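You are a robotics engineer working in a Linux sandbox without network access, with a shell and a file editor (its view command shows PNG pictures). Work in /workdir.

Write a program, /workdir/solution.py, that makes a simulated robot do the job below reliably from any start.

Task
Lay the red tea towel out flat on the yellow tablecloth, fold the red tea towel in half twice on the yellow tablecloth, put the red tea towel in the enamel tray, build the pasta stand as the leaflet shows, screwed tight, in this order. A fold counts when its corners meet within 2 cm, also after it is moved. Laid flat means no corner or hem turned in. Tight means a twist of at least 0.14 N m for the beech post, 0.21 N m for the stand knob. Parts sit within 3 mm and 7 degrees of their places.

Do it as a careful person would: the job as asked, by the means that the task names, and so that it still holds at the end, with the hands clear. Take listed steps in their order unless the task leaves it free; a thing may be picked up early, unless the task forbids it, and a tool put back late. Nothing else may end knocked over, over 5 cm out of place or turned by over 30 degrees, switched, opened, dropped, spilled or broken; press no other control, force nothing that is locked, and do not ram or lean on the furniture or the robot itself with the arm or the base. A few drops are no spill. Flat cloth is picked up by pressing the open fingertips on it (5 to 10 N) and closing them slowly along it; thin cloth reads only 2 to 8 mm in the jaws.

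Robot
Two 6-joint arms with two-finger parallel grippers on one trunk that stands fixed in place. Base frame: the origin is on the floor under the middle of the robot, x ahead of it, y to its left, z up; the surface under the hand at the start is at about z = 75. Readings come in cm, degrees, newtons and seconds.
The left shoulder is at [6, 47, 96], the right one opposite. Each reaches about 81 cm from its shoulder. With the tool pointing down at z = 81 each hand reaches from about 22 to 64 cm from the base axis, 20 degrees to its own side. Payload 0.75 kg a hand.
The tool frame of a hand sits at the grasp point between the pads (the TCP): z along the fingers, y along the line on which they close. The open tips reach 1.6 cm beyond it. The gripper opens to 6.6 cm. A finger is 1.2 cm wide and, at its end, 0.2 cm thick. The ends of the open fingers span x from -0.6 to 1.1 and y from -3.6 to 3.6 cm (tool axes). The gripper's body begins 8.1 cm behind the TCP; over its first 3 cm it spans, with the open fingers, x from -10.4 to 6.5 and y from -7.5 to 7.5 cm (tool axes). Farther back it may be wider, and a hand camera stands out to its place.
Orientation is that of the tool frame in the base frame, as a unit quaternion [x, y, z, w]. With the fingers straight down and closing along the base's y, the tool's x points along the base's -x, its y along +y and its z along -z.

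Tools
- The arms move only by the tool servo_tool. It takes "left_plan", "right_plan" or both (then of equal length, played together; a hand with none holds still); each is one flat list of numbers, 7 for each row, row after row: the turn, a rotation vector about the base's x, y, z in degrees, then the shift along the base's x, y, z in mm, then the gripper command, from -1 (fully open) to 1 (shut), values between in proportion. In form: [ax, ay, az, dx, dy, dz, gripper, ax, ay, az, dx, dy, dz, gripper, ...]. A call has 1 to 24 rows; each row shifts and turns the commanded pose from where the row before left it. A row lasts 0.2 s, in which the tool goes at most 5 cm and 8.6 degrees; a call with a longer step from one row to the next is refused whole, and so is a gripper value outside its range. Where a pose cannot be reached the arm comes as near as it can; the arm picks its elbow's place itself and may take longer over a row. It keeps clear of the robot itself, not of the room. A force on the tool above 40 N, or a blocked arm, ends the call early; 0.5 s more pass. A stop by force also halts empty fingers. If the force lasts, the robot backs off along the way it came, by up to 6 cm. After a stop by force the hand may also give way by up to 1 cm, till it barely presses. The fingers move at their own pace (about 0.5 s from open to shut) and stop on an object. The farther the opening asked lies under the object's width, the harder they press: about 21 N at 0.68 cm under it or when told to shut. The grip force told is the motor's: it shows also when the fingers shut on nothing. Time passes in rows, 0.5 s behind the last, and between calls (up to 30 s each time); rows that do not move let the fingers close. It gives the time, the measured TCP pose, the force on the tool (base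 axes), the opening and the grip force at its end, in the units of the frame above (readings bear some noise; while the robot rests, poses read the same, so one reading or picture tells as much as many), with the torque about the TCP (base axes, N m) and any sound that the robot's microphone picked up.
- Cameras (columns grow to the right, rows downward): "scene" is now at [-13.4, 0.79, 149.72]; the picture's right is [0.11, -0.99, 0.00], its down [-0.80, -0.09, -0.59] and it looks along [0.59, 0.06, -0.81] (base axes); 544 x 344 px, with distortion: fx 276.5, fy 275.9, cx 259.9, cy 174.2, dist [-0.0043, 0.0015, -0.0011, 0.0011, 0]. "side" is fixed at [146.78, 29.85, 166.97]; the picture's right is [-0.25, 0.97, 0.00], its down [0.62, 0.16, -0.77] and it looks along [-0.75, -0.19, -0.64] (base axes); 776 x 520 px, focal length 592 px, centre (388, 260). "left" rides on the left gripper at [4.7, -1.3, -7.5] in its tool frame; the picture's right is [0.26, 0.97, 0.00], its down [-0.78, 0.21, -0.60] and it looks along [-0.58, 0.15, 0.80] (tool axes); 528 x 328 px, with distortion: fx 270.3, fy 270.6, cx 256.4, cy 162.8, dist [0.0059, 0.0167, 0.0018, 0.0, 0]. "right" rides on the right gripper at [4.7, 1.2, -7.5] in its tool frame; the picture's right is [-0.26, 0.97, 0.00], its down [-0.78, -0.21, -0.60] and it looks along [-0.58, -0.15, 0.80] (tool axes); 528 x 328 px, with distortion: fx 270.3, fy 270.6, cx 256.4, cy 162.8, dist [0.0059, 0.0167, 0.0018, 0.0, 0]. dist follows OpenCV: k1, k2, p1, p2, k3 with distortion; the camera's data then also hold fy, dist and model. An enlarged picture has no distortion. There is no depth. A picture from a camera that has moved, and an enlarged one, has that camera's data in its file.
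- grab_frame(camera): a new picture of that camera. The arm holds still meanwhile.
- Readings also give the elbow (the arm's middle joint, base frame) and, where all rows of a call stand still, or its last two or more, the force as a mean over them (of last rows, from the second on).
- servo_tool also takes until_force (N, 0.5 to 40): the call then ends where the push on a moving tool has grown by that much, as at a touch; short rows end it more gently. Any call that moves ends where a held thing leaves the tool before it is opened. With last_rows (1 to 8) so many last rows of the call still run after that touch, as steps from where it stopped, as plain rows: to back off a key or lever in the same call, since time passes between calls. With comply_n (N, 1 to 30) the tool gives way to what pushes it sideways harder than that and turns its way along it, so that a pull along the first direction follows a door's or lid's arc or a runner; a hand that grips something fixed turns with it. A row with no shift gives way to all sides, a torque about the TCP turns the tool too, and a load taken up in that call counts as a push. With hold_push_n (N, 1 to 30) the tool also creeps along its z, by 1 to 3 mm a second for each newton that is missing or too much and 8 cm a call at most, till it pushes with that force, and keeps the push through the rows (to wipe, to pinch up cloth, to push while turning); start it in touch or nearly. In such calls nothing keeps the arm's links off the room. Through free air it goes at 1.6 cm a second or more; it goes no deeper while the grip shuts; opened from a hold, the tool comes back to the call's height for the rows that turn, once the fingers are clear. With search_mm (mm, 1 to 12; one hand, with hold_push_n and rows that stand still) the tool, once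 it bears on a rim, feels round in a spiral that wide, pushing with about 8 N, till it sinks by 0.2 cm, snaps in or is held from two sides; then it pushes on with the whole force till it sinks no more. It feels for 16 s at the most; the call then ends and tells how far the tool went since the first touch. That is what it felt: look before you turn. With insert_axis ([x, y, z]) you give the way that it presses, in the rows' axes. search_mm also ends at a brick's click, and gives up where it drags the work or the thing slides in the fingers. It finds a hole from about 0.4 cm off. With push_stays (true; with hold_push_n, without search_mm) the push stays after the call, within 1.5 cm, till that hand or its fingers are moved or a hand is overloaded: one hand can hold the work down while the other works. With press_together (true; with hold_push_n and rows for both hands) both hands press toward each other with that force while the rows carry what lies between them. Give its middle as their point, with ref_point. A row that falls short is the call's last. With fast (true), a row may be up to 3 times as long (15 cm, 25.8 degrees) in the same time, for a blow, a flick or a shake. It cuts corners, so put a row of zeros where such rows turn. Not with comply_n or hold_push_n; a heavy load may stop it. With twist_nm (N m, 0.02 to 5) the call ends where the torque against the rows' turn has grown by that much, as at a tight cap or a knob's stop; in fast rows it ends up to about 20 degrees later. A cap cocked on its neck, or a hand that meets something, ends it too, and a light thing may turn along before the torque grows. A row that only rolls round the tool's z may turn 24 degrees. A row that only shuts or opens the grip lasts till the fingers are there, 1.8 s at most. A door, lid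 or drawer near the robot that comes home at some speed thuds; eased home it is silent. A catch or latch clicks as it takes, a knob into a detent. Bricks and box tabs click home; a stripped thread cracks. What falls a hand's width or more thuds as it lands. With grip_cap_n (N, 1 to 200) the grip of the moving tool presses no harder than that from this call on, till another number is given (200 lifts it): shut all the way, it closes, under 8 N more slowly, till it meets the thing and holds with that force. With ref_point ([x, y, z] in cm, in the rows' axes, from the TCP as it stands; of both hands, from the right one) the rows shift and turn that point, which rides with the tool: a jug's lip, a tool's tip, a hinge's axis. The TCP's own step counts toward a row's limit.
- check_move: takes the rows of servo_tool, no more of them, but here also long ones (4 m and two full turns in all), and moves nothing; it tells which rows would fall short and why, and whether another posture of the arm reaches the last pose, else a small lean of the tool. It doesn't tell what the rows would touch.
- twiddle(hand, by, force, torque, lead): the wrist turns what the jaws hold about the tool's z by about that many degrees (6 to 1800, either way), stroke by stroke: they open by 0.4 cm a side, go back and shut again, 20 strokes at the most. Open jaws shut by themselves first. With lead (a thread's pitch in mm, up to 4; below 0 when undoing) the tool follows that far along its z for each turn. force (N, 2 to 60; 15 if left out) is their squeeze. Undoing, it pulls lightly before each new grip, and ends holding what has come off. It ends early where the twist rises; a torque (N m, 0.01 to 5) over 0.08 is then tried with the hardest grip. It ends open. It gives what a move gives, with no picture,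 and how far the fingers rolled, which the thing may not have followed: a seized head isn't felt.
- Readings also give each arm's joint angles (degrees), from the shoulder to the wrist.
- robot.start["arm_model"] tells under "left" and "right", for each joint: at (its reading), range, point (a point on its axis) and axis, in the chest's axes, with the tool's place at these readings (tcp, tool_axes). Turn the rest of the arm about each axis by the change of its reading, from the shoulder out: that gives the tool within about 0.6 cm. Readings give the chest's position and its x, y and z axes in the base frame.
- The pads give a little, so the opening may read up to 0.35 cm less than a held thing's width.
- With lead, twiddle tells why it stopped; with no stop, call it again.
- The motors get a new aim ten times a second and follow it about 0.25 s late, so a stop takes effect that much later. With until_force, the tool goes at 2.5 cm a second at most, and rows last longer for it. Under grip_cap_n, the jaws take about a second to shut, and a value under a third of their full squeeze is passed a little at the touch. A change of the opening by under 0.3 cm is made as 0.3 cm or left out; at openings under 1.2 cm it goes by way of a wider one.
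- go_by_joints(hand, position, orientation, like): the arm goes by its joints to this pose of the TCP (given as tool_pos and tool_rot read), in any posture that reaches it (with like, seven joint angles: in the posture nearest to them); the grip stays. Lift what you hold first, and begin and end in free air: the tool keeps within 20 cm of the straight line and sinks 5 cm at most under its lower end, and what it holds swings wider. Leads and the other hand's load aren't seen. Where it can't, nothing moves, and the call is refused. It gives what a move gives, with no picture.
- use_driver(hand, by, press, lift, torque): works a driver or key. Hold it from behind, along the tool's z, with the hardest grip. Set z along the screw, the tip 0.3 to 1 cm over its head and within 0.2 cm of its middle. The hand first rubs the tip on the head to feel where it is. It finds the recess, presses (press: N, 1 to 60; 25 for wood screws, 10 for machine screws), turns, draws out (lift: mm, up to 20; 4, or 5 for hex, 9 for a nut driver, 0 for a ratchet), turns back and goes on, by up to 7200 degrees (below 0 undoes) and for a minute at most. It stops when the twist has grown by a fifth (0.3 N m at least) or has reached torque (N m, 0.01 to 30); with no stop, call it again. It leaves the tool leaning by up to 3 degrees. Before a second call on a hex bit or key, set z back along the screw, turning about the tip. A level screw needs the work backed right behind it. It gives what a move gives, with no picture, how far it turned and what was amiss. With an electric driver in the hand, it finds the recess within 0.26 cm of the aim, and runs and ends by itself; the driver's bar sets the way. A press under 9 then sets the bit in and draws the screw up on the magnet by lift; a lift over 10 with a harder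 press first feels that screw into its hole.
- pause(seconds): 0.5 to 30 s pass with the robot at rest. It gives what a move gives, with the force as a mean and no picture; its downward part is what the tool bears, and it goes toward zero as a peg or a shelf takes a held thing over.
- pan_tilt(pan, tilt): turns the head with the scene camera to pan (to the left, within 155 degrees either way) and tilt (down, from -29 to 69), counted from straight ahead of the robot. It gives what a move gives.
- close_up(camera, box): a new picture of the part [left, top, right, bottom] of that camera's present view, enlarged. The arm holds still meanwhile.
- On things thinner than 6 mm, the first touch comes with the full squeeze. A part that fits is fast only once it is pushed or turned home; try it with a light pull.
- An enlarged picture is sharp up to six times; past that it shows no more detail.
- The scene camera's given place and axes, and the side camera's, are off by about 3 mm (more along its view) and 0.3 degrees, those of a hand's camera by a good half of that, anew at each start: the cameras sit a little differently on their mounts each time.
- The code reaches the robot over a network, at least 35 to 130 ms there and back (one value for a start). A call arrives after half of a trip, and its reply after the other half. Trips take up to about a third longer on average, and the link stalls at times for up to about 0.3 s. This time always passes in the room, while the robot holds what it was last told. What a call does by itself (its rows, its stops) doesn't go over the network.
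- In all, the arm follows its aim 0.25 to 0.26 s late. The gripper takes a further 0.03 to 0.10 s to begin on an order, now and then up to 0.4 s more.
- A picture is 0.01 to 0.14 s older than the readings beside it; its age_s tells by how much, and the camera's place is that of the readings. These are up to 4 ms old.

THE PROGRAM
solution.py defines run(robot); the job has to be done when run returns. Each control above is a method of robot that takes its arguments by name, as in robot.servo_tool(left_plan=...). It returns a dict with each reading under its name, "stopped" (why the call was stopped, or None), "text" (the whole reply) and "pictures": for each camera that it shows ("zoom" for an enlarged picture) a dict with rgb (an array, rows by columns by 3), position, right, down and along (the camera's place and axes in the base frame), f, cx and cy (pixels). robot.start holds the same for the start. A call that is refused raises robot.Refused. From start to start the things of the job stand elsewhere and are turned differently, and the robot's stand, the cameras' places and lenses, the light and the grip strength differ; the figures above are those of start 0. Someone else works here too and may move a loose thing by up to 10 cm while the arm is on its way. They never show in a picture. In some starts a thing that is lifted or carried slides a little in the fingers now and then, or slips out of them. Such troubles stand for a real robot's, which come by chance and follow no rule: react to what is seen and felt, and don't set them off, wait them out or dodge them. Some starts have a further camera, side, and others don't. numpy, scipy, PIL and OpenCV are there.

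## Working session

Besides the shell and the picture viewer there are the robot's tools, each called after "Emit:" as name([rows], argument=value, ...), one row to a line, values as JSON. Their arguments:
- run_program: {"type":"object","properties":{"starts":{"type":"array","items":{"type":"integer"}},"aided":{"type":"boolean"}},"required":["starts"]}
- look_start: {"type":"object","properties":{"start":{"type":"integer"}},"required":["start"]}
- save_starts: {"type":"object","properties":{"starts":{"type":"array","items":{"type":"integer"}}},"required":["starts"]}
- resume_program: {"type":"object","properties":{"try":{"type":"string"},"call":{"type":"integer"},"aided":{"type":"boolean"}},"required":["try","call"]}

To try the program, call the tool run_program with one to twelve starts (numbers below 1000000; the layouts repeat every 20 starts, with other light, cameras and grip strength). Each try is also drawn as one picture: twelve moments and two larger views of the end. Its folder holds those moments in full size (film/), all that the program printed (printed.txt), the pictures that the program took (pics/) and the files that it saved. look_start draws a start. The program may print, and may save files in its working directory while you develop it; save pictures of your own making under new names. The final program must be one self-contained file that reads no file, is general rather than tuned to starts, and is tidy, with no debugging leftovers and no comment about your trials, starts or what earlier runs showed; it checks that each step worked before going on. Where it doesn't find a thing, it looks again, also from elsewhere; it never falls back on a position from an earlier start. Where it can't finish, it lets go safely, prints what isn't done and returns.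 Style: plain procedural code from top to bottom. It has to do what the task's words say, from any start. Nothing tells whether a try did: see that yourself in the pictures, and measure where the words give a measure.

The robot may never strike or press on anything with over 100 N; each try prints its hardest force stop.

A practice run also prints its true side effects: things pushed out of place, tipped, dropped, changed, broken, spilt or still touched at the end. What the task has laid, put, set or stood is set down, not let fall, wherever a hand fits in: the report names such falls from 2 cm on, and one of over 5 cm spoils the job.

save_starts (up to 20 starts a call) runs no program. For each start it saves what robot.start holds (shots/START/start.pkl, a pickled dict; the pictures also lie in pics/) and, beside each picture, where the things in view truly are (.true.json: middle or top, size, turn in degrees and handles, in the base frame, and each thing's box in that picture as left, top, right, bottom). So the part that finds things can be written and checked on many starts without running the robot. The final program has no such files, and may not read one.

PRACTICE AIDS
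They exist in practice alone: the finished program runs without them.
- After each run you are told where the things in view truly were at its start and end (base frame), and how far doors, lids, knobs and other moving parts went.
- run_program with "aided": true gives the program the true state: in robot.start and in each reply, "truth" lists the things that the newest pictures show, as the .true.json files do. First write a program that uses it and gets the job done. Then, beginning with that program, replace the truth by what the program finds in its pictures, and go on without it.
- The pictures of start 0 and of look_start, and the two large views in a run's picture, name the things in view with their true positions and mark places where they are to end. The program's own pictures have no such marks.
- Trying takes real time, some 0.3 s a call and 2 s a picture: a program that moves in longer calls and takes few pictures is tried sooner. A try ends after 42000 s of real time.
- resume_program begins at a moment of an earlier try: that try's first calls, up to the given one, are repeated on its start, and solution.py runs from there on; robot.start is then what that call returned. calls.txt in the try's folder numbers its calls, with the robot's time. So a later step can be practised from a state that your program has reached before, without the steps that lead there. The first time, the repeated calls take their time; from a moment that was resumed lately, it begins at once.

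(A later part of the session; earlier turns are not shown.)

```bash
cd /workdir && for n in $(ls runs | sed 's/_start.*//' | sort -u); do if [ $((10#$n)) -lt 151 ]; then find runs/${n}_start* -name 'pic_*.pkl' -delete; fi; done; du -sh runs; du -sh runs/15* runs/16* | awk '{print $1,$2}' | sed 's/runs.//' | tr '\n' ' ' | cut -c1-1500; cat src/stand.py
```

```text
1.9G	runs
1.4M 150_start130 1.4M 150_start131 1.3M 150_start132 1.3M 150_start133 1.3M 150_start134 1.4M 150_start135 1.3M 150_start136 1.3M 150_start137 1.3M 150_start139 1.3M 150_start160 1.4M 150_start161 1.4M 150_start162 27M 151_start130 115M 151_start131 88M 151_start132 81M 151_start133 27M 151_start134 104M 151_start135 75M 151_start136 27M 151_start137 27M 151_start139 83M 151_start160 26M 151_start161 26M 151_start162 71M 152_start140 72M 152_start141 77M 152_start142 49M 152_start143 75M 152_start144 79M 152_start145 73M 152_start146 73M 152_start147 35M 152_start148 48M 152_start149 76M 152_start170 75M 152_start171 12K 153_start180 20K 153_start181 12K 153_start182 12K 153_start183 20K 153_start184 12K 153_start185 12K 153_start186 12K 153_start188 20K 153_start189 12K 153_start192 24K 153_start193 12K 153_start197 4.0K 154_start193 12K 155_start200 20K 155_start201 20K 155_start202 12K 155_start203 20K 155_start204 12K 155_start205 20K 155_start206 20K 155_start207 4.0K 155_start210 16K 155_start211 20K 155_start218 4.0K 155_start238 20K 156_start240 4.0K 156_start241 16K 156_start242 12K 156_start243 4.0K 156_start244 4.0K 156_start245 12K 156_start246 12K 156_start247 12K 156_start248 12K 156_start249 12K 156_start251 12K 156_start258 12K 157_start260 12K 157_start261 4.0K 157_start262 4.0K 157_start264 12K 157_start265 12K 157_start272 4.0K 157_start273 4.0K 157_start274 4.0K 157_start275 12K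 157_start276 12K 157_start277 4.0K 157_start279 4.0K 158_start260 4.0K 159_st


# ---------------------------------------------------------------- handling the parts

WIDTH = dict(foot=0.8, post=2.2, hub=2 * FACE, washer=2.6, knob=3.0, rod=1.0)  # between the fingers
BOARD = 0.9  # the height of the board on which the kit is laid out


def lookalikes(pic):
    """The poses of lying rods that would look like the stand's post and the rods in its hub."""
    spans = [foot() + np.outer((z, z + 8), UP) for z in (3, 8, 13) if S["built"]]
    spans += [socket(hole)[0] + np.outer((0, 12), hanging(hole)[:, 2]) for hole in S["filled"]]
    return [((a + b) / 2, lying(bearing(b - a))) for a, b in (on_level(pic, project(pic, span), TABLE + USUAL["rod"]) for span in spans)]


def forget(name):
    """Gives up a place at which a part has been expected in vain."""
    S["misled"].setdefault(kind_of(name), []).append(S["parts"].pop(name))


def find(name):
    """Searches the table for a part that is not where it was, from several head positions."""
    kind = kind_of(name)
    park(*(hand for hand in HANDS if not holds(hand) or S["held"][hand][0] != "stand"), height=TABLE + 31 * bool(S["built"]))
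    for pan, tilt in ((None, None), (-15, 58), (25, 58), (0, 40)):
        if pan is not None:
            point_head(pan, tilt)
        others, pics = [pose for other, pose in S["parts"].items() if kind_of(other) == kind], table_views()
        false = lookalikes(pics[0]) * (kind == "rod") + S["misled"].get(kind, []) * (pan is None)
        found = search(pics, kind, 1, others + false) or search(pics, kind, 1, false)
        if found:
            break
    if pan is not None:
        point_head(*HEAD)
    need(found, f"the {kind} is not found")
    S["parts"] = {other: pose for other, pose in S["parts"].items() if kind_of(other) != kind or not overlap(kind, pose, found[0])}
    S["parts"][name] = found[0]
    S["strays"].add(name)


def spot(hand, name):
    """Corrects the place of a part by a picture of the hand's camera, and tells whether it is there.

    Of a part that has strayed only the scene camera's line of sight is known: it may lie on the board or beside it.
    """
    kind, (p, R), eye = kind_of(name), S["parts"][name], S["lens"]["scene"]["eye"]
    pic, lowest = look(hand, extent(kind, p, R), 3), TABLE + WIDTH[kind] / 2 * (kind in LYING)
    levels = {p[2], lowest, lowest + BOARD} if name in S["strays"] else {p[2]}
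    fits, covers = [], known_shapes(name)
    for off in (0.4 * np.sqrt(k) * heading(137.5 * k) for k in range(13)):
        for start in (eye + (p - eye) * (z - eye[2]) / (p[2] - eye[2]) for z in levels):
            for turn in (0, 15, -15) if kind == "hub" else (0,):
                seen, axes, share = refine([pic], kind, start + off, rot(turn * UP) @ R, 0.8 - 0.5 * bool(off.any()), covers=covers)
                share -= 0.15 * (kind == "rod" and not right_colour(pic, kind, seen, axes))  # its shadow has the same outline
                fits.append((share - 0.15 * norm(seen - start), share, seen, axes))
        _, share, seen, axes = max(fits, key=lambda f: f[0])
        if share > CLEAR[kind] + 0.1:
            break
    log('spot', name, seen, seen - p, rotvec(axes @ R.T), share)
    S["parts"][name] = seen, axes
    S["strays"].discard(name)
    return share > 0.8 * CLEAR[kind]


def take(hand, name, grasp, opening, within=0.1, height=11):
    """Picks a part up; grasp gives the tool's pose for the part's."""
    if name not in S["parts"]:
        find(name)
    p, R = grasp(*S["parts"][name])
    back = unit(UP * (kind_of(name) == "rod") - 2 * R[:, 2])  # the rods lie so near the robot that the hand has to come more steeply
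    travel({hand: (drawn_in(hand, p + 7 * back, R), R)}, TABLE + height, opening=OPEN)
    if not spot(hand, name):
        forget(name)
        raise Failed(f"the {kind_of(name)} is not where it was")
    at, turned = S["parts"].pop(name)
    p, R = grasp(at, turned)
    move(hand, p + 3 * back, R, opening=opening)
    settle(hand, p + 3 * back, R, 0.25, tries=2)
    if not move(hand, p, R, step=1.2)["stopped"]:
        settle(hand, p, R, within, tries=3)
        here, axes = pose(hand)
        S["held"][hand] = name, R.T @ (at - p) + axes.T @ (p - here) * (1, 0, 1), R.T @ turned
        grip(hand, 0)
        log('take', name, axes.T @ (here - p), rotvec(axes @ R.T), S["force"][hand], S["opening"][hand])
    if not holds(hand):
        release(hand)
        raise Failed(f"the fingers miss the {kind_of(name)}")


def holds(hand):
    """Whether the fingers are as far apart as the part that they should hold."""
    name = S["held"].get(hand, [""])[0]
    return bool(name) and abs(S["opening"][hand] - WIDTH.get(kind_of(name), WIDTH["knob"]) + 0.15) < 0.35


def held_pose(hand):
    (p, R), (_, at, turned) = pose(hand), S["held"][hand]
    return p + R @ at, R @ turned


def holding_at(hand, p, R):
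    """The tool pose that brings the held part to p, turned as the tool is at R."""
    return p - R @ S["held"][hand][1], R


def release(hand, by=1.6):
    """Opens the fingers and draws them back."""
    S["held"].pop(hand, None)
    grip(hand, min(max(S["opening"][hand] + by, 2.5), OPEN))
    shift(hand, -5 * pose(hand)[1][:, 2], step=1.5, rest=0)


def set_down(hand, p, R):
    """Lowers the held part till it stands at p, and lets go; returns how much higher it has come to rest."""
    name, goal = S["held"][hand][0], holding_at(hand, p, R)[0]
    reach({hand: (goal + 0.9 * UP, R)}, 0.3, 1.5)
    for _ in range(6):
        before = pose(hand)[0][2]
        shift(hand, min(goal[2] - before, -0.3) * UP, step=0.5)
        log('  down', pose(hand)[0] - goal, S["force"][hand])
        if pose(hand)[0][2] < goal[2] + 0.06 or before - 0.08 < pose(hand)[0][2] < goal[2] + 0.35 + (S["force"][hand][2] > 16):
            break
    here, turned = held_pose(hand)
    S["parts"][name] = at_height(here, p[2]), turn_onto(turned[:, 2], UP) @ turned
    release(hand)
    return here[2] - p[2]


def lay_down(p, R, length):
    """The right hand lays its long part down, ending at that pose; an arc round the part's far end levels it however it hangs in the fingers."""
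    name, way = S["held"]["right"][0], unit(at_height(-R[:, 0], 0))
    arc = [(p + length * (1 - heading(a)[0]) * way + (0.3 + length * heading(a)[1]) * UP, rot(-a / 4 * R[:, 1]) @ R) for a in range(80, -1, -20)]
    travel({"right": arc[0]})
    carry({"right": arc[1:]}, 1.5)
    release("right")
    find(name)


def outward(hand, p):
    return bearing(p - shoulder(hand))


def leaning(hand, point, R, toward, spare=2.0, grip_point=ORIGIN):
    """The tool pose with grip_point (tool axes) at point, leaning from R toward a heading as far as the reach asks."""
    for lean in range(0, 80, 2):
        axes = rot(lean * heading(toward - 90)) @ R
        if norm(point - axes @ (grip_point + 20 * UP) - shoulder(hand)) < REACH - spare:
            break
    return point - axes @ grip_point, axes


def fit_held(hand, pics, loose, swings=(0,)):
    """Corrects how the part lies in the hand by pictures of it; it may have slid, or swung round the closing line by one of swings."""
    name, (p, R), (here, axes) = S["held"][hand][0], held_pose(hand), pose(hand)
    shapes, covers, pivot, best = SHAPES[kind_of(name)], known_shapes(), here + 0.8 * axes[:, 2], (p, R, 0.0)
    for reach, swing in ((reach, swing) for reach in (0.7, 1.8) for swing in swings):
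        turn = rot(swing * axes[:, 1])
        found = fit(pics, shapes, pivot + turn @ (p - pivot), turn @ R, loose, reach, covers, axes)[:3]
        best = max(best, found, key=lambda f: f[2] - 0.05 * norm(f[0] - p))
        if best[2] > CLEAR[kind_of(name)] + 0.08 * (reach < 1 and swing != swings[-1]):
            break
    seen, R, share, _ = fit(pics, shapes, *best[:2], loose, 0.3, covers, axes)
    log('held', name, seen - foot(), 'by', axes.T @ (seen - p), 'at', axes.T @ (seen - here), 'axis', axes.T @ R[:, 2], 'tilt', angle(R[:, 2], UP), share)
    if share > 0.65 * CLEAR[kind_of(name)]:
        S["held"][hand] = name, axes.T @ (seen - here), axes.T @ R
    return share > 0.65 * CLEAR[kind_of(name)]


def see_held(hand, cameras, loose, swings):
    """Looks how the part lies in the hand, and tells whether it is seen there."""
    points = extent(kind_of(S["held"][hand][0]), *held_pose(hand))
    return holds(hand) and fit_held(hand, [look(camera, points, 1.5 + 0.2 * max(swings)) for camera in cameras], loose, swings)


def line_up(hand, p, axis, within=0.06):
    """Brings the held part to p, and its axis along axis."""
    R, at = turn_onto(held_pose(hand)[1][:, 2], axis) @ pose(hand)[1], S["held"][hand][1]
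    if norm(p - R @ at - pose(hand)[0]) > 0.5:
        move(hand, p - R @ at, R, step=1.2)
    return settle(hand, p - R @ at, R, within, at, along=axis)


def roll(hand, by, step=23.5, **options):
    """Turns the tool about its own axis by the last joint alone; tells how far it went, and whether it was stopped."""
    n, before = min(int(abs(by) / step) + 1, 24), S["q"][hand][5]
    rows = row((ORIGIN, LEVEL), (ORIGIN, rot(S["aim"][hand][:, 2] * by / n)), S["grip"][hand]) * n
    reply = call("servo_tool", **{hand + "_plan": rows}, **options)
    log('  roll', by, before - S["q"][hand][5], reply[hand + "_moment"], S["force"][hand], pose(hand)[0], rotvec(turn_onto(pose(hand)[1][:, 2], -UP)), S["opening"][hand])
    return before - S["q"][hand][5], bool(reply["stopped"])


def wind_to(hand, joint):
    """Rolls the free hand till its last joint has that angle."""
    go_to(hand, np.r_[S["q"][hand][:5], joint])


# ---------------------------------------------------------------- seeing the stand

ENTRY = dict(post=3.4, hub=24.35, washer=25.9, knob=25.9)  # the height over the table at which a part meets what it goes on
SEAT = dict(post=2.2, hub=22.2, washer=24.4, knob=24.8)  # and the height at which it ends
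TIGHT = dict(post=0.14, knob=0.21)  # N m
THREAD = 0.55  # how much higher a threaded part stands before it is turned
HOLES = SEAT["hub"] + 1.1
ROD, SOCKET, DROOP = 7.25, 1.63, 1.7  # half the length of a rod, how deep it goes into the hub, and how far it then hangs
SLANT = 43  # how far the fingers lean that hold a rod


def foot():
    return S["parts"]["foot"][0]


def stand_yaw():
    return bearing(S["parts"]["foot"][1][:, 0])


def place_stand(p, yaw):
    S["parts"]["foot"] = at_height(p, TABLE), rot(yaw * UP)


def fit_stand(pic, height, covers=(), turns=(0,), reach=0.8):
    """Where a picture shows the stand, judged at that height, its yaw, and the share of its outline found; the hub may have turned by one of turns."""
    (p, R), best = S["parts"]["foot"], None
    shapes = placed(shapes_of("foot"), -height * UP, LEVEL)
    for turn in turns:
        found = fit([pic], shapes, p + height * UP, rot(turn * UP) @ R, (0.6, 0.6, 0.2, 0.5, 0.5, 4), reach, covers)[:3]
        best = max(best or found, found, key=lambda f: f[2])
        if best[2] > 0.75:
            break
    log('   stand', pic.get('hand'), best[0] - height * UP - p, bearing(best[1][:, 0]), angle(best[1][:, 2], UP), best[2])
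    return best[0] - height * UP, bearing(best[1][:, 0]), best[2]


def need_stand(seen):
    """If the stand is not seen at its place, looks for its foot round about, and has the step begin again."""
    if not seen:
        for p, _ in search([look("scene", foot(), 22)], "foot"):
            place_stand(on_level(S["lens"]["scene"], project(S["lens"]["scene"], p), TABLE), stand_yaw())
        raise Failed("the stand is not where it was")


def spot_stand(height):
    """Corrects the place of the stand's top, which has that height, by the scene camera and then by the left hand's."""
    seen = False
    for camera, turns, reach in (("scene", (0, -9, 9, -18, 18), 1.8), ("left", (0,), 0.4)):
        p, yaw, share = fit_stand(look(camera, [foot() + 2 * UP, foot() + (height - 3) * UP], 7), height, (), turns, reach)
        if share > 0.5:
            place_stand(p, yaw)
            seen = True
    need_stand(seen)


def gauge(hand, cameras, point, margin, loose):
    """Corrects where the held part is believed to be, relative to the stand, by pictures that show both round point."""
    kind, pics = kind_of(S["held"][hand][0]), []
    for camera in cameras:
        pic = look(camera, point, margin)
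        p, yaw, share = fit_stand(pic, point[2] - TABLE, placed(SHAPES[kind], *held_pose(hand)))
        if share > 0.45:
            place_stand(foot() if pics else p, yaw)
            pics.append(dict(pic, eye=pic["eye"] + foot() - p))
    swings = (0, 5, -5, 11, -11, 18, -18) if kind in LYING else (0,)
    need_stand(pics)
    need(holds(hand) and len(pics) > 1 and fit_held(hand, pics, loose, swings), f"the {kind} is not seen at the stand")


def socket(hole):
    """The mouth of one of the hub's eight holes, and the way into it."""
    out = heading(stand_yaw() + 45 * hole)
    return foot() + HOLES * UP + FACE * out, -out


def hanging(hole):
    """The axes of a rod in its hole; its own axis points outward."""
    return lying(stand_yaw() + 45 * hole) @ rot((0, DROOP, 0))


def note_rods():
    """Lets the rods that are in the hub count as things that hide others."""
    p, R = S["parts"]["foot"]
    rods = [drum(socket(hole)[0], socket(hole)[0] + 13 * hanging(hole)[:, 2], 0.75, (0, 0), False) for hole in S["filled"]]
    S["built"] = [s for s in S["built"] if s["circles"] or s["lines"]] + placed(rods, -R.T @ p, R.T)


def yaw_by_rods(pic):
    """How the stand is turned, judged by where the picture shows the rods that are in its hub."""
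< truncated lines 288-373 >
...k) * R[:, 2], turn_onto(UP, R[:, 2]) @ tool(way - 90)

    travel({"left": top(9)}, TABLE + 30, opening=OPEN)
    need(see_held("right", ["left", "scene"], (0.4, 0.4, 0.4, 2, 3, 2), (0, -3, 3)), "the post is not seen in the right hand")
    move("left", *top(3), opening=4.5)
    settle("left", *top(3), 0.25, tries=2)
    move("left", *top(0), step=1.2)
    settle("left", *top(0), 0.08)
    (p, R), (here, axes) = held_pose("right"), pose("left")
    S["held"]["left"] = "post", axes.T @ (p - here), axes.T @ R
    grip("left", 0)
    if not holds("left"):
        release("left", 3)
        park("left", height=TABLE + 40)
        raise Failed("the left hand misses the post")
    release("right", 2.5)
    shift("right", -4 * heading(way), rest=0)


def pass_on(name, height, opening):
    """The right hand brings a small part to the place where the left can take it straight from above."""
    place = S["handy"]
    lean = angle(leaning("right", place + height * UP, tool(0), outward("right", place), 2.0, FINGERTIP)[1][:, 2], -UP)

    def grasp(p, R=None):
        past = 0.25 * (heading(outward("right", p)) - UP * (p[2] > TABLE + BOARD + 0.4)) * (name == "washer")  # slanted fingers hold it only past its middle
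        return leaning("right", p + height * UP + past, tool(outward("right", p), lean), outward("right", p), 1.0, FINGERTIP)

    if not holds("right"):
        take("right", name, grasp, opening)
    R = rot(wrap(outward("right", place) - outward("right", pose("right")[0])) * UP) @ pose("right")[1]
    travel({"right": holding_at("right", place + 3 * UP, R)}, TABLE + 9, 3.5)
    set_down("right", place, R)


def fetch(name):
    """The left hand takes a small part from above."""
    height, opening = dict(hub=(0.4, OPEN), washer=(0.1, 4), knob=(1.45, 4.5))[name]

    def grasp(p, R):
        yaw = outward("left", p) + 40
        yaw += wrap(bearing(R[:, 0]) - yaw, 45) * (name == "hub")
        return leaning("left", p + (height - 0.15 * (name == "washer")) * UP, tool(yaw), outward("left", p), 1.0, vec(0.2, 0, TIP))

    if name not in S["parts"] and not holds("right"):
        find(name)
    if holds("right") or apart(S["parts"][name][0], shoulder("left")) > 60:
        pass_on(name, height, opening)
    park("right")
    travel({"left": (drawn_in("left", at_height(S["parts"][name][0], TABLE + 30), tool(0)), tool(0))}, TABLE + 31)
    take("left", name, grasp, opening)


def put_on(name):
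    """The left hand lowers its part onto the stand's axis, while the right hand's camera watches from the side."""
    entry, rest = ENTRY[name], SEAT[name] + THREAD * (name in ("post", "knob"))
    loose = (0.3, 0.3, 0.3, *dict(post=(1, 1, 0), hub=(0.3, 1, 4)).get(name, ORIGIN))
    way, upright = outward("right", foot()), turn_onto(S["held"]["left"][2][:, 2], -UP)

    def seen():
        gauge("left", ("scene", "right", "left")[:2 if name == "hub" else 3], foot() + entry * UP, dict(post=7, hub=5).get(name, 4), loose)
        p, R = held_pose("left")
        return apart(p, foot()), p[2] - TABLE, angle(R[:, 2], UP)

    over = holding_at("left", foot() + (entry + 1.8) * UP, tool(40) @ upright)
    travel({"left": over}, over[0][2] + 2, 3.5)
    height, lean = (entry + 4, 30) if name == "post" else (entry + 1, 45)
    travel({"right": leaning("right", foot() + height * UP - 16 * heading(way), tool(way, lean), way)}, TABLE + 12, opening=OPEN)
    off, height, tilt = seen()
    for _ in range(5):
        for _ in range(4):
            line_up("left", foot() + (entry + 0.3) * UP, UP)
            off, height, tilt = seen()
            if off < 0.07 and tilt < 1.2:
                break
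        shift("left", (max(entry - 0.6, rest - 0.1) - height) * UP, step=0.3)
        hs('down')
        off, height, tilt = seen()
        tp(name)
        if height < entry - 0.3 and off < 0.25 and tilt < 4:
            if height > rest + 0.1:
                shift("left", (rest - 0.1 - height) * UP, step=0.4)
                hs('home')
            return
        shift("left", (entry + 0.6 - height) * UP, step=0.5)
    raise Failed(f"the {name} does not go on")


def seated(name):
    """Whether the scene camera shows a part on the stand at the height at which it belongs."""
    p = foot() + SEAT[name] * UP
    pic = look("scene", p + np.outer((-2, 3 + 20 * (name == "post")), UP), 4 + 4 * (name == "post"))
    pic["eye"] = pic["eye"] + foot() - fit_stand(pic, SEAT[name], placed(SHAPES[name], p, S["parts"]["foot"][1]), reach=1.2)[0]
    fits = [fit([pic], SHAPES[name], p + up * UP, S["parts"]["foot"][1], (0.04, 0.04, 0.4, 0.3, 0.3, 4), 0.2, known_shapes()) for up in (0, 0.5, 1)]
    at, _, found, _ = max(fits, key=lambda f: f[2])
    log('seated', name, at - p, found)
    return at[2] - p[2] < 0.3 and found > 0.5 * CLEAR[name]


def mount(name):
    """Brings a part and puts it on the stand."""
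    if not holds("left"):
        fetch_post() if name == "post" else fetch(name)
    put_on(name)
    if name == "hub":
        place_stand(foot(), bearing(held_pose("left")[1][:, 0]))
    if name in ("hub", "washer"):
        release("left")
        need(seated(name), f"the {name} is not seated")
    else:
        park("right")
    S["built"] = S["built"] + placed(SHAPES[name], SEAT[name] * UP, LEVEL)


def regrip(name, height, joint):
    """The left hand lets go of the stand's top, rolls till its last joint has that angle, and takes hold again, upright and leaning on it."""
    grip("left", WIDTH[name] + 1.6)
    wind_to("left", joint)
    for _ in range(2):
        spot_stand(height)
        R = turn_onto(pose("left")[1][:, 2], -UP) @ pose("left")[1]
        settle("left", foot() + height * UP - 0.12 * R[:, 0], R, 0.12, tries=4, along=0.8 * UP)
        bias("left", 2 * heading(outward("left", foot())) - 4 * UP)
        if grip("left", 0) > WIDTH[name] - 0.5:
            S["held"]["left"] = "stand", ORIGIN, LEVEL
            return
        release("left", 4)
    raise Failed(f"the fingers miss the {name}")


def screw(name, height, push):
    """Turns a part down its thread till it is snug; then presses the foot down and turns on slowly till the twist is well over what is asked."""
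    snug, spare = False, 0.08
    for _ in range(18):
        regrip(name, height, 0 if snug else 160)
        if not snug:
            snug = roll("left", 320, twist_nm=0.09)[1]
            continue
        call("servo_tool", left_plan=still([0] * 5), hold_push_n=push, push_stays=True)
        hs('pressed')
        tight = roll("left", 36, 1.5, twist_nm=TIGHT[name] * (1.1 + 3.5 * spare), hold_push_n=push)[1]
        text2(S["reply"])
        pushed("left", -UP)
        tp(name)
        if tight:
            return
        snug, spare = False, spare / 2
    raise Failed(f"the {name} does not get tight")


def turn_stand(by, back):
    """The left hand eases the stand off the table, moves it by back and turns it clockwise, the way that undoes nothing."""
    p = pose("left")[0]
    bias("left", 9 * UP)
    follow(lines({"left": [(p + 1.2 * UP + share * back, pose("left")[1]) for share in (0.2, 1)]}, 0.9), free=False)
    hs('lifted')
    place_stand(foot() + back, stand_yaw() - roll("left", by, 12, twist_nm=0.25)[0])
    move("left", p + back - 0.1 * UP, step=0.4, free=False)
    bias("left", -4 * UP)
    hs('lowered')


def present(hole):
    """Turns the stand till the hole faces the right arm; the left hand keeps hold of the knob, its camera beside that hole."""
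    way, height = outward("right", S["site"]), SEAT["knob"] + 3.0
    for _ in range(6):
        by, back = wrap(bearing(socket(hole)[1]) - way - 168) + 168, S["site"] - foot()
        if by > 12 or norm(back) > 2.5:
            if not holds("left") or by > S["q"]["left"][5] + 168:
                regrip("knob", height, 160)
            turn_stand(min(by, 280) * (by > 12), back * 4 / max(norm(back), 4))
        regrip("knob", height, min(wrap(S["q"]["left"][5] + way + 55 - bearing(-pose("left")[1][:, 0]) - 90) + 90, 168))
        clear = see_rods(True)[0]
        steps = max(range(-3, 5), key=lambda k: clear[(np.array(S["filled"], int) + k) % 8].sum() - 0.4 * abs(k))
        place_stand(foot(), stand_yaw() + 45 * steps)
        if abs(wrap(way - bearing(socket(hole)[1]))) < 13 and holds("left"):
            return
    raise Failed("the stand does not turn")


def rod_tip(mouth, inward):
    """How far the tip of the held rod is past the mouth, and how far beside its axis."""
    p, R = held_pose("right")
    off = p + ROD * R[:, 2] - mouth
    return off @ inward, off - (off @ inward) * inward


def aim_rod(tip, axis, **options):
    """Moves the held rod's tip to a point, and turns the rod along axis."""
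    R = turn_onto(held_pose("right")[1][:, 2], axis) @ pose("right")[1]
    move("right", *holding_at("right", tip - ROD * axis, R), **options)


def feed_rod(mouth, inward):
    """Steers the rod into the hole in short steps, so that no joint has to turn back, and tells whether it went in."""
    side, knob = np.cross(UP, inward), pose("left")[0]
    for _ in range(32):
        (depth, off), axis = rod_tip(mouth, inward), held_pose("right")[1][:, 2]
        yielded = (pose("left")[0] - knob) @ inward
        log('  feed', depth, off @ side, off[2], angle(axis, inward), S["force"]["right"] @ inward, yielded)
        if yielded > 0.1 or depth > SOCKET + 0.4 or not holds("right"):
            break
        kept, step = off if depth > -0.1 else off * (0.15, 0.15, 0.3) + 0.025 * UP, 0.7 if 0.3 < depth < SOCKET - 0.6 else 0.35
        if abs(depth) < 0.2 and norm(off) > 0.125:  # it would meet the rim
            kept, step = ORIGIN, -1.05
        by_wrist = rot(2.3 * ((kept - off) @ side) * UP) @ axis  # the wrist steers more finely than the shoulder
        aim_rod(mouth + (depth + step) * inward + kept, inward if depth < -1.4 and angle(by_wrist, inward) > 1 else by_wrist, step=0.8, rest=0)
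    return depth - yielded > SOCKET - 0.7


def rod_grasp(p, R, lean=SLANT, back=3.5):
    """The tool pose that holds a lying rod that far behind its middle."""
    axes, low = tool(bearing(R[:, 2]), lean), p[2] < TABLE + USUAL["rod"] - 0.3
    return p - back * R[:, 2] - axes @ (vec(0.35 + lean / 170, 0, 1.25) if low else vec(0.3, 0, 0.9)), axes


def take_rod(name):
    """The right hand takes a rod by its back end with slanted fingers; a stray one in whatever way keeps the hand clear of the robot and the stand."""
    p, R = S["parts"][name]
    back = np.random.uniform(1.5, 3.5) if name in S["strays"] else np.clip(p[0] - shoulder("right")[0] - 26.7, 2.2, 3.5)
    yaw = wrap(bearing(R[:, 2]) - outward("right", p), 180) + outward("right", p)
    for lean, turn in ((lean, turn) for lean in (SLANT, 20, 0) for turn in (0, 180)):
        at, axes = rod_grasp(p, lying(yaw + turn), lean, back)
        body = at + axes @ vec(6, 0, -9)
        if name not in S["strays"] or body[0] > shoulder("right")[0] + 15 and apart(at - 15 * axes[:, 2], foot()) > 19 and posture("right", at, axes) is not None:
            S["parts"][name] = p, lying(yaw + turn)
            return take("right", name, lambda p, R: rod_grasp(p, R, lean, back), 2.8, 0.15)
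    forget(name)
    raise Failed("a rod lies out of reach")


def fetch_rod(hole):
    """The right hand brings the rod that lies nearest to the stand before a hole; one that sits badly in the fingers is laid down again."""
    present(hole)
    if not holds("right"):
        rods = [name for name in S["parts"] if kind_of(name) == "rod"]
        name = min(rods, key=lambda name: (name not in S["strays"], apart(S["parts"][name][0], foot())), default="rod")
        if name not in S["parts"]:
            find(name)
        take_rod(name)
    mouth, inward = socket(hole)
    travel({"right": (mouth - (ROD + 8.4) * inward + 0.9 * UP, tool(bearing(inward), SLANT))}, TABLE + 16, 4)
    seen = see_held("right", ["scene"], (0.4, 0.1, 0.3, 0.5, 4, 0.5), (0, 8, -8, 16, -16))
    if holds("right") and not (seen and angle(held_pose("right")[1][:, 2], inward) < 16):
        shift("right", -8 * inward - 10 * UP, rest=0)
        lay_down(*rod_grasp(S["spare"] + 0.5 * UP, lying(outward("right", S["spare"]) - 28), 35), 11)
    need(holds("right"), "a rod has slipped in the fingers")


def push_rod_home(hole, out):
    """The right hand's shut fingertips push in a rod that stands out by that much."""
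    (mouth, inward), axis = socket(hole), hanging(hole)[:, 2]
    R = tool(bearing(inward), SLANT)
    end = mouth + (2 * ROD - SOCKET) * axis - R @ vec(0, 0, TIP)
    move("right", end + (out + 4) * axis, R, opening=0)
    for gap in np.linspace(out + 1.6, -0.2, 5):
        move("right", end + gap * axis, R, step=0.8, rest=0)
    shift("right", 4 * UP - 5 * inward, step=2, rest=0)


def insert_rod(hole):
    """The right hand slides a rod into a hole of the hub, which the left hand holds."""
    fetch_rod(hole)
    mouth, inward = socket(hole)
    try:
        for gap in (3.4, 1.9):
            aim_rod(mouth - gap * inward, inward, step=1.2)
            gauge("right", ("scene", "left"), mouth - 3 * inward, 7, (0.3, 0.3, 0.3, 1.5, 1.5, 1.5))
            mouth, inward = socket(hole)
        need(feed_rod(mouth, inward), "a rod does not go into the hub")
    except Failed:
        for by, step in ((-3 * inward, 1), (-14 * inward + 3 * UP, 3)):
            shift("right", by, step=step, rest=0)
        raise
    del S["held"]["right"]
    grip("right", 2.0)
    grip("right", 3.5)
    shift("right", 4.5 * UP - 7 * inward, step=2, rest=0)
    for _ in range(3):
        clear, out = (values[hole] for values in see_rods())
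        tp('rod')
        need(clear > 0, "a rod has not stayed in the hub")
        if out < 0.2:
            break
        push_rod_home(hole, out)
    S["filled"].append(hole)
    note_rods()


def build_stand():
    for name in {"foot", "hub"} - set(S["parts"]):
        find(name)
    S["spare"], S["handy"] = foot(), S["parts"]["hub"][0]  # places on the board that come free
    park()
    S["site"] = building_site()
    attempt(move_foot, tries=5)
    checkpoint('foot')
    attempt(mount, "post", tries=6)
    checkpoint('post')
    attempt(screw, "post", SEAT["post"] + 19.0, 5)
    checkpoint('tight')
    release("left")
    for name in ("hub", "washer", "knob"):
        attempt(mount, name, tries=6)
        checkpoint(name)
    attempt(screw, "knob", SEAT["knob"] + 3.25, 10)
    checkpoint('screwed')
    attempt(insert_rods, tries=2)


def insert_rods():
    if not S["filled"]:
        spot_stand(HOLES)
        first = outward("right", S["site"]) + 170
        place_stand(foot(), first + (stand_yaw() - first) % 45)
    for hole in (0, 2, 4, 6, 7, 1, 3, 5):
        if hole not in S["filled"]:
            attempt(insert_rod, hole, tries=8)
            checkpoint('rod%d' % hole)
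    release("left")
    park(height=TABLE + 31)
    S["filled"] = list(np.flatnonzero(see_rods()[0] > -0.5))
    note_rods()
    tp('rod')
    need(len(S["filled"]) == 8, "a rod is missing")
```

```bash
cd /workdir && sed -n 286,375p src/stand.py; grep -n "def attempt" -A22 src/core.py
```

```text
    covers, yaws, shown = [s for s in placed(shapes_of("foot"), *S["parts"]["foot"]) if s["circles"] or s["lines"]], np.arange(0, 360, 1.5), []
    for yaw in yaws:
        ends = foot() + HOLES * UP + np.outer((FACE + 3, FACE + 12), (lying(yaw) @ rot((0, DROOP, 0)))[:, 2])
        _, pixels, normals = edges(pic, [drum(*ends, 0.5, (0, 0))], covers)
        aside = np.linspace(-0.7, 0.7, 15)[:, None] * pic["f"] / norm(ends[0] - pic["eye"])
        shown.append(edge_strength(pic, pixels[:, None] + aside * normals[0], normals[:, None])[0].mean(0).max() if len(pixels) > 12 else 0.3)
    score = sum(np.roll(shown, -30 * hole) * (1 if hole in S["filled"] else -0.5) for hole in range(8))
    log('   by rods', stand_yaw(), yaws[np.argmax(score - abs(wrap(yaws - stand_yaw())) / 400)], score.max(), np.median(score))
    return yaws[np.argmax(score - abs(wrap(yaws - stand_yaw())) / 400)]


def see_rods(turned=False):
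    """For each hole, how clearly the scene camera shows a rod in it, from -1 to 1, and how far that rod stands out beyond its place."""
    pic = look("scene", foot() + HOLES * UP, 17)
    p, yaw, share = fit_stand(pic, HOLES, reach=1.5, turns=(0, -9, 9, -18, 18))
    need_stand(share > 0.45)
    if len(S["filled"]) > 2 * turned and (turned or abs(wrap(yaw - stand_yaw())) > 3):
        place_stand(p, yaw if turned else stand_yaw())
        place_stand(p, stand_yaw() + wrap(yaw_by_rods(pic) - stand_yaw(), 360 if turned else 45))
        p, yaw, _ = fit_stand(pic, HOLES, reach=0.5)
    place_stand(p, yaw)
    pic["eye"] = pic["eye"] + foot() - p
    covers = [s for s in placed(shapes_of("foot"), *S["parts"]["foot"]) if s["circles"] or s["lines"]]

    def shown(mouth, axis, low, high, rims=(0, 0)):
        _, pixels, normals = edges(pic, [drum(mouth + low * axis, mouth + high * axis, 0.5, rims)], covers, 2)
        return edge_strength(pic, pixels[:, None], normals[:, None])[0].mean() if len(pixels) > 5 else 0.3

    clear, out, end = np.zeros(8), np.zeros(8), 2 * ROD - SOCKET + 0.15
    for hole in range(8):
        mouth, R = socket(hole)[0], hanging(hole)
        mouth, R, share, _ = fit([pic], stack((0.3, end - 0.5, 0.5, (0, 0))), mouth, R, (0.04, 0.04, 0, 1, 1, 0), 0.25, covers, R)
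        clear[hole] = np.clip(4 * share - 2, -1, 1) * (share > 0)
        out[hole] = max(np.arange(-0.6, 1.7, 0.05), key=lambda d: shown(mouth, R[:, 2], end + d - 1, end + d - 0.15, (0, 1))
                        - shown(mouth, R[:, 2], end + d + 0.15, end + d + 1))
    log('   see_rods', clear, out)
    return clear, out


# ---------------------------------------------------------------- building the stand

def building_site():
    """A bare place on the tablecloth where the left hand can work straight down and the right hand reaches the hub."""
    bare = table_map(look("scene", box_corners((22, 66), (0, 45), (TABLE,))), TABLE)["bare"].astype(np.uint8)
    room = cv2.distanceTransform(cv2.morphologyEx(bare, cv2.MORPH_CLOSE, disc(0.6)), cv2.DIST_L2, 5) * CELL
    points = places(np.dstack(np.indices(room.shape)))
    cost = np.linalg.norm(points - at_height(shoulder("left") + vec(36, -27, 0), TABLE), axis=-1) + 8 * np.maximum(8.7 - room, 0)
    need(cost.min() < 7, "there is no room to build where both hands reach")
    return points[np.unravel_index(np.argmin(cost), cost.shape)]


def move_foot():
    """Lifts the foot by its stud to the building site; the arm rises only as it draws the load nearer."""
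    site = S["site"]
    take("left", "foot", lambda p, R: leaning("left", p + 2.35 * R[:, 2], tool(outward("left", p)), outward("left", p), 4.5, FINGERTIP), 3)
    (p, R), toward = pose("left"), unit(at_height(site - pose("left")[0], 0))
    turned = rot(wrap(outward("left", site) - outward("left", p)) * UP) @ R
    path = [(p + 2.3 * UP + 0.3 * toward, R), (p + 3.7 * UP + 3 * toward, R), holding_at("left", site + 4.2 * UP, turned)]
    need(carry({"left": path}, 1.3, 0.3), "the foot has slipped")
    hs('moved')
    if set_down("left", site, turned) > 0.25:
        S["site"] = site + 2.5 * heading(90)
        raise Failed("the foot rests on the board's edge")
    p, yaw, share = fit_stand(look("scene", extent("foot", foot(), LEVEL), 3), 2, reach=2)
    if share < 0.45 or apart(p, site) > 3:
        del S["parts"]["foot"]
        raise Failed("the foot is not at its place")
    place_stand(p, 0)


def fetch_post():
    """The right hand picks the post up by its lower half and passes its top to the left hand."""
    if not holds("right"):
        take("right", "post", lambda p, R: leaning("right", p + 7.5 * R[:, 2], tool(bearing(R[:, 2])), bearing(R[:, 2]) + 90, 1.5, 0.5 * UP), 3.7)
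        S["cradle"] = pose("right")
        rise(["right"], TABLE + 12, 2.5)
    meeting = shoulder("right") + vec(30, 50, -3)
    way = outward("right", meeting)
    travel({"right": (meeting, tool(way, 45))}, TABLE + 16, 3.5)
    if not see_held("right", ["scene"], (0.5, 0.1, 0.2, 0.5, 3, 0.5), (0, 4, -4, 8, -8, 12, 16, 20)) and holds("right"):
        lay_down(*S["cradle"], 16.5)
    need(holds("right"), "the post has slipped in the fingers")

    def top(back):
        p, R = held_pose("right")
        return p + (18.9 + back) * R[:, 2], turn_onto(UP, R[:, 2]) @ tool(way - 90)

    travel({"left": top(9)}, TABLE + 30, opening=OPEN)
    need(see_held("right", ["left", "scene"], (0.4, 0.4, 0.4, 2, 3, 2), (0, -3, 3)), "the post is not seen in the right hand")
    move("left", *top(3), opening=4.5)
34:def attempt(step, *args, tries=3):
35-    """Does a step, and begins it again if it fails."""
36-    for _ in range(tries - 1):
37-        try:
38-            return step(*args)
39-        except Failed as problem:
40-            print(f"Trying again: {problem}.")
41-            log('AGAIN', problem)
42-    return step(*args)
43-
44-
45-# ---------------------------------------------------------------- geometry
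46-
47-def vec(*a):
48-    return np.array(a, float)
49-
50-
51-def unit(v):
52-    v = np.asarray(v, float)
53-    return v / (np.linalg.norm(v, axis=-1, keepdims=True) + 1e-12)
54-
55-
56-def norm(v):
```

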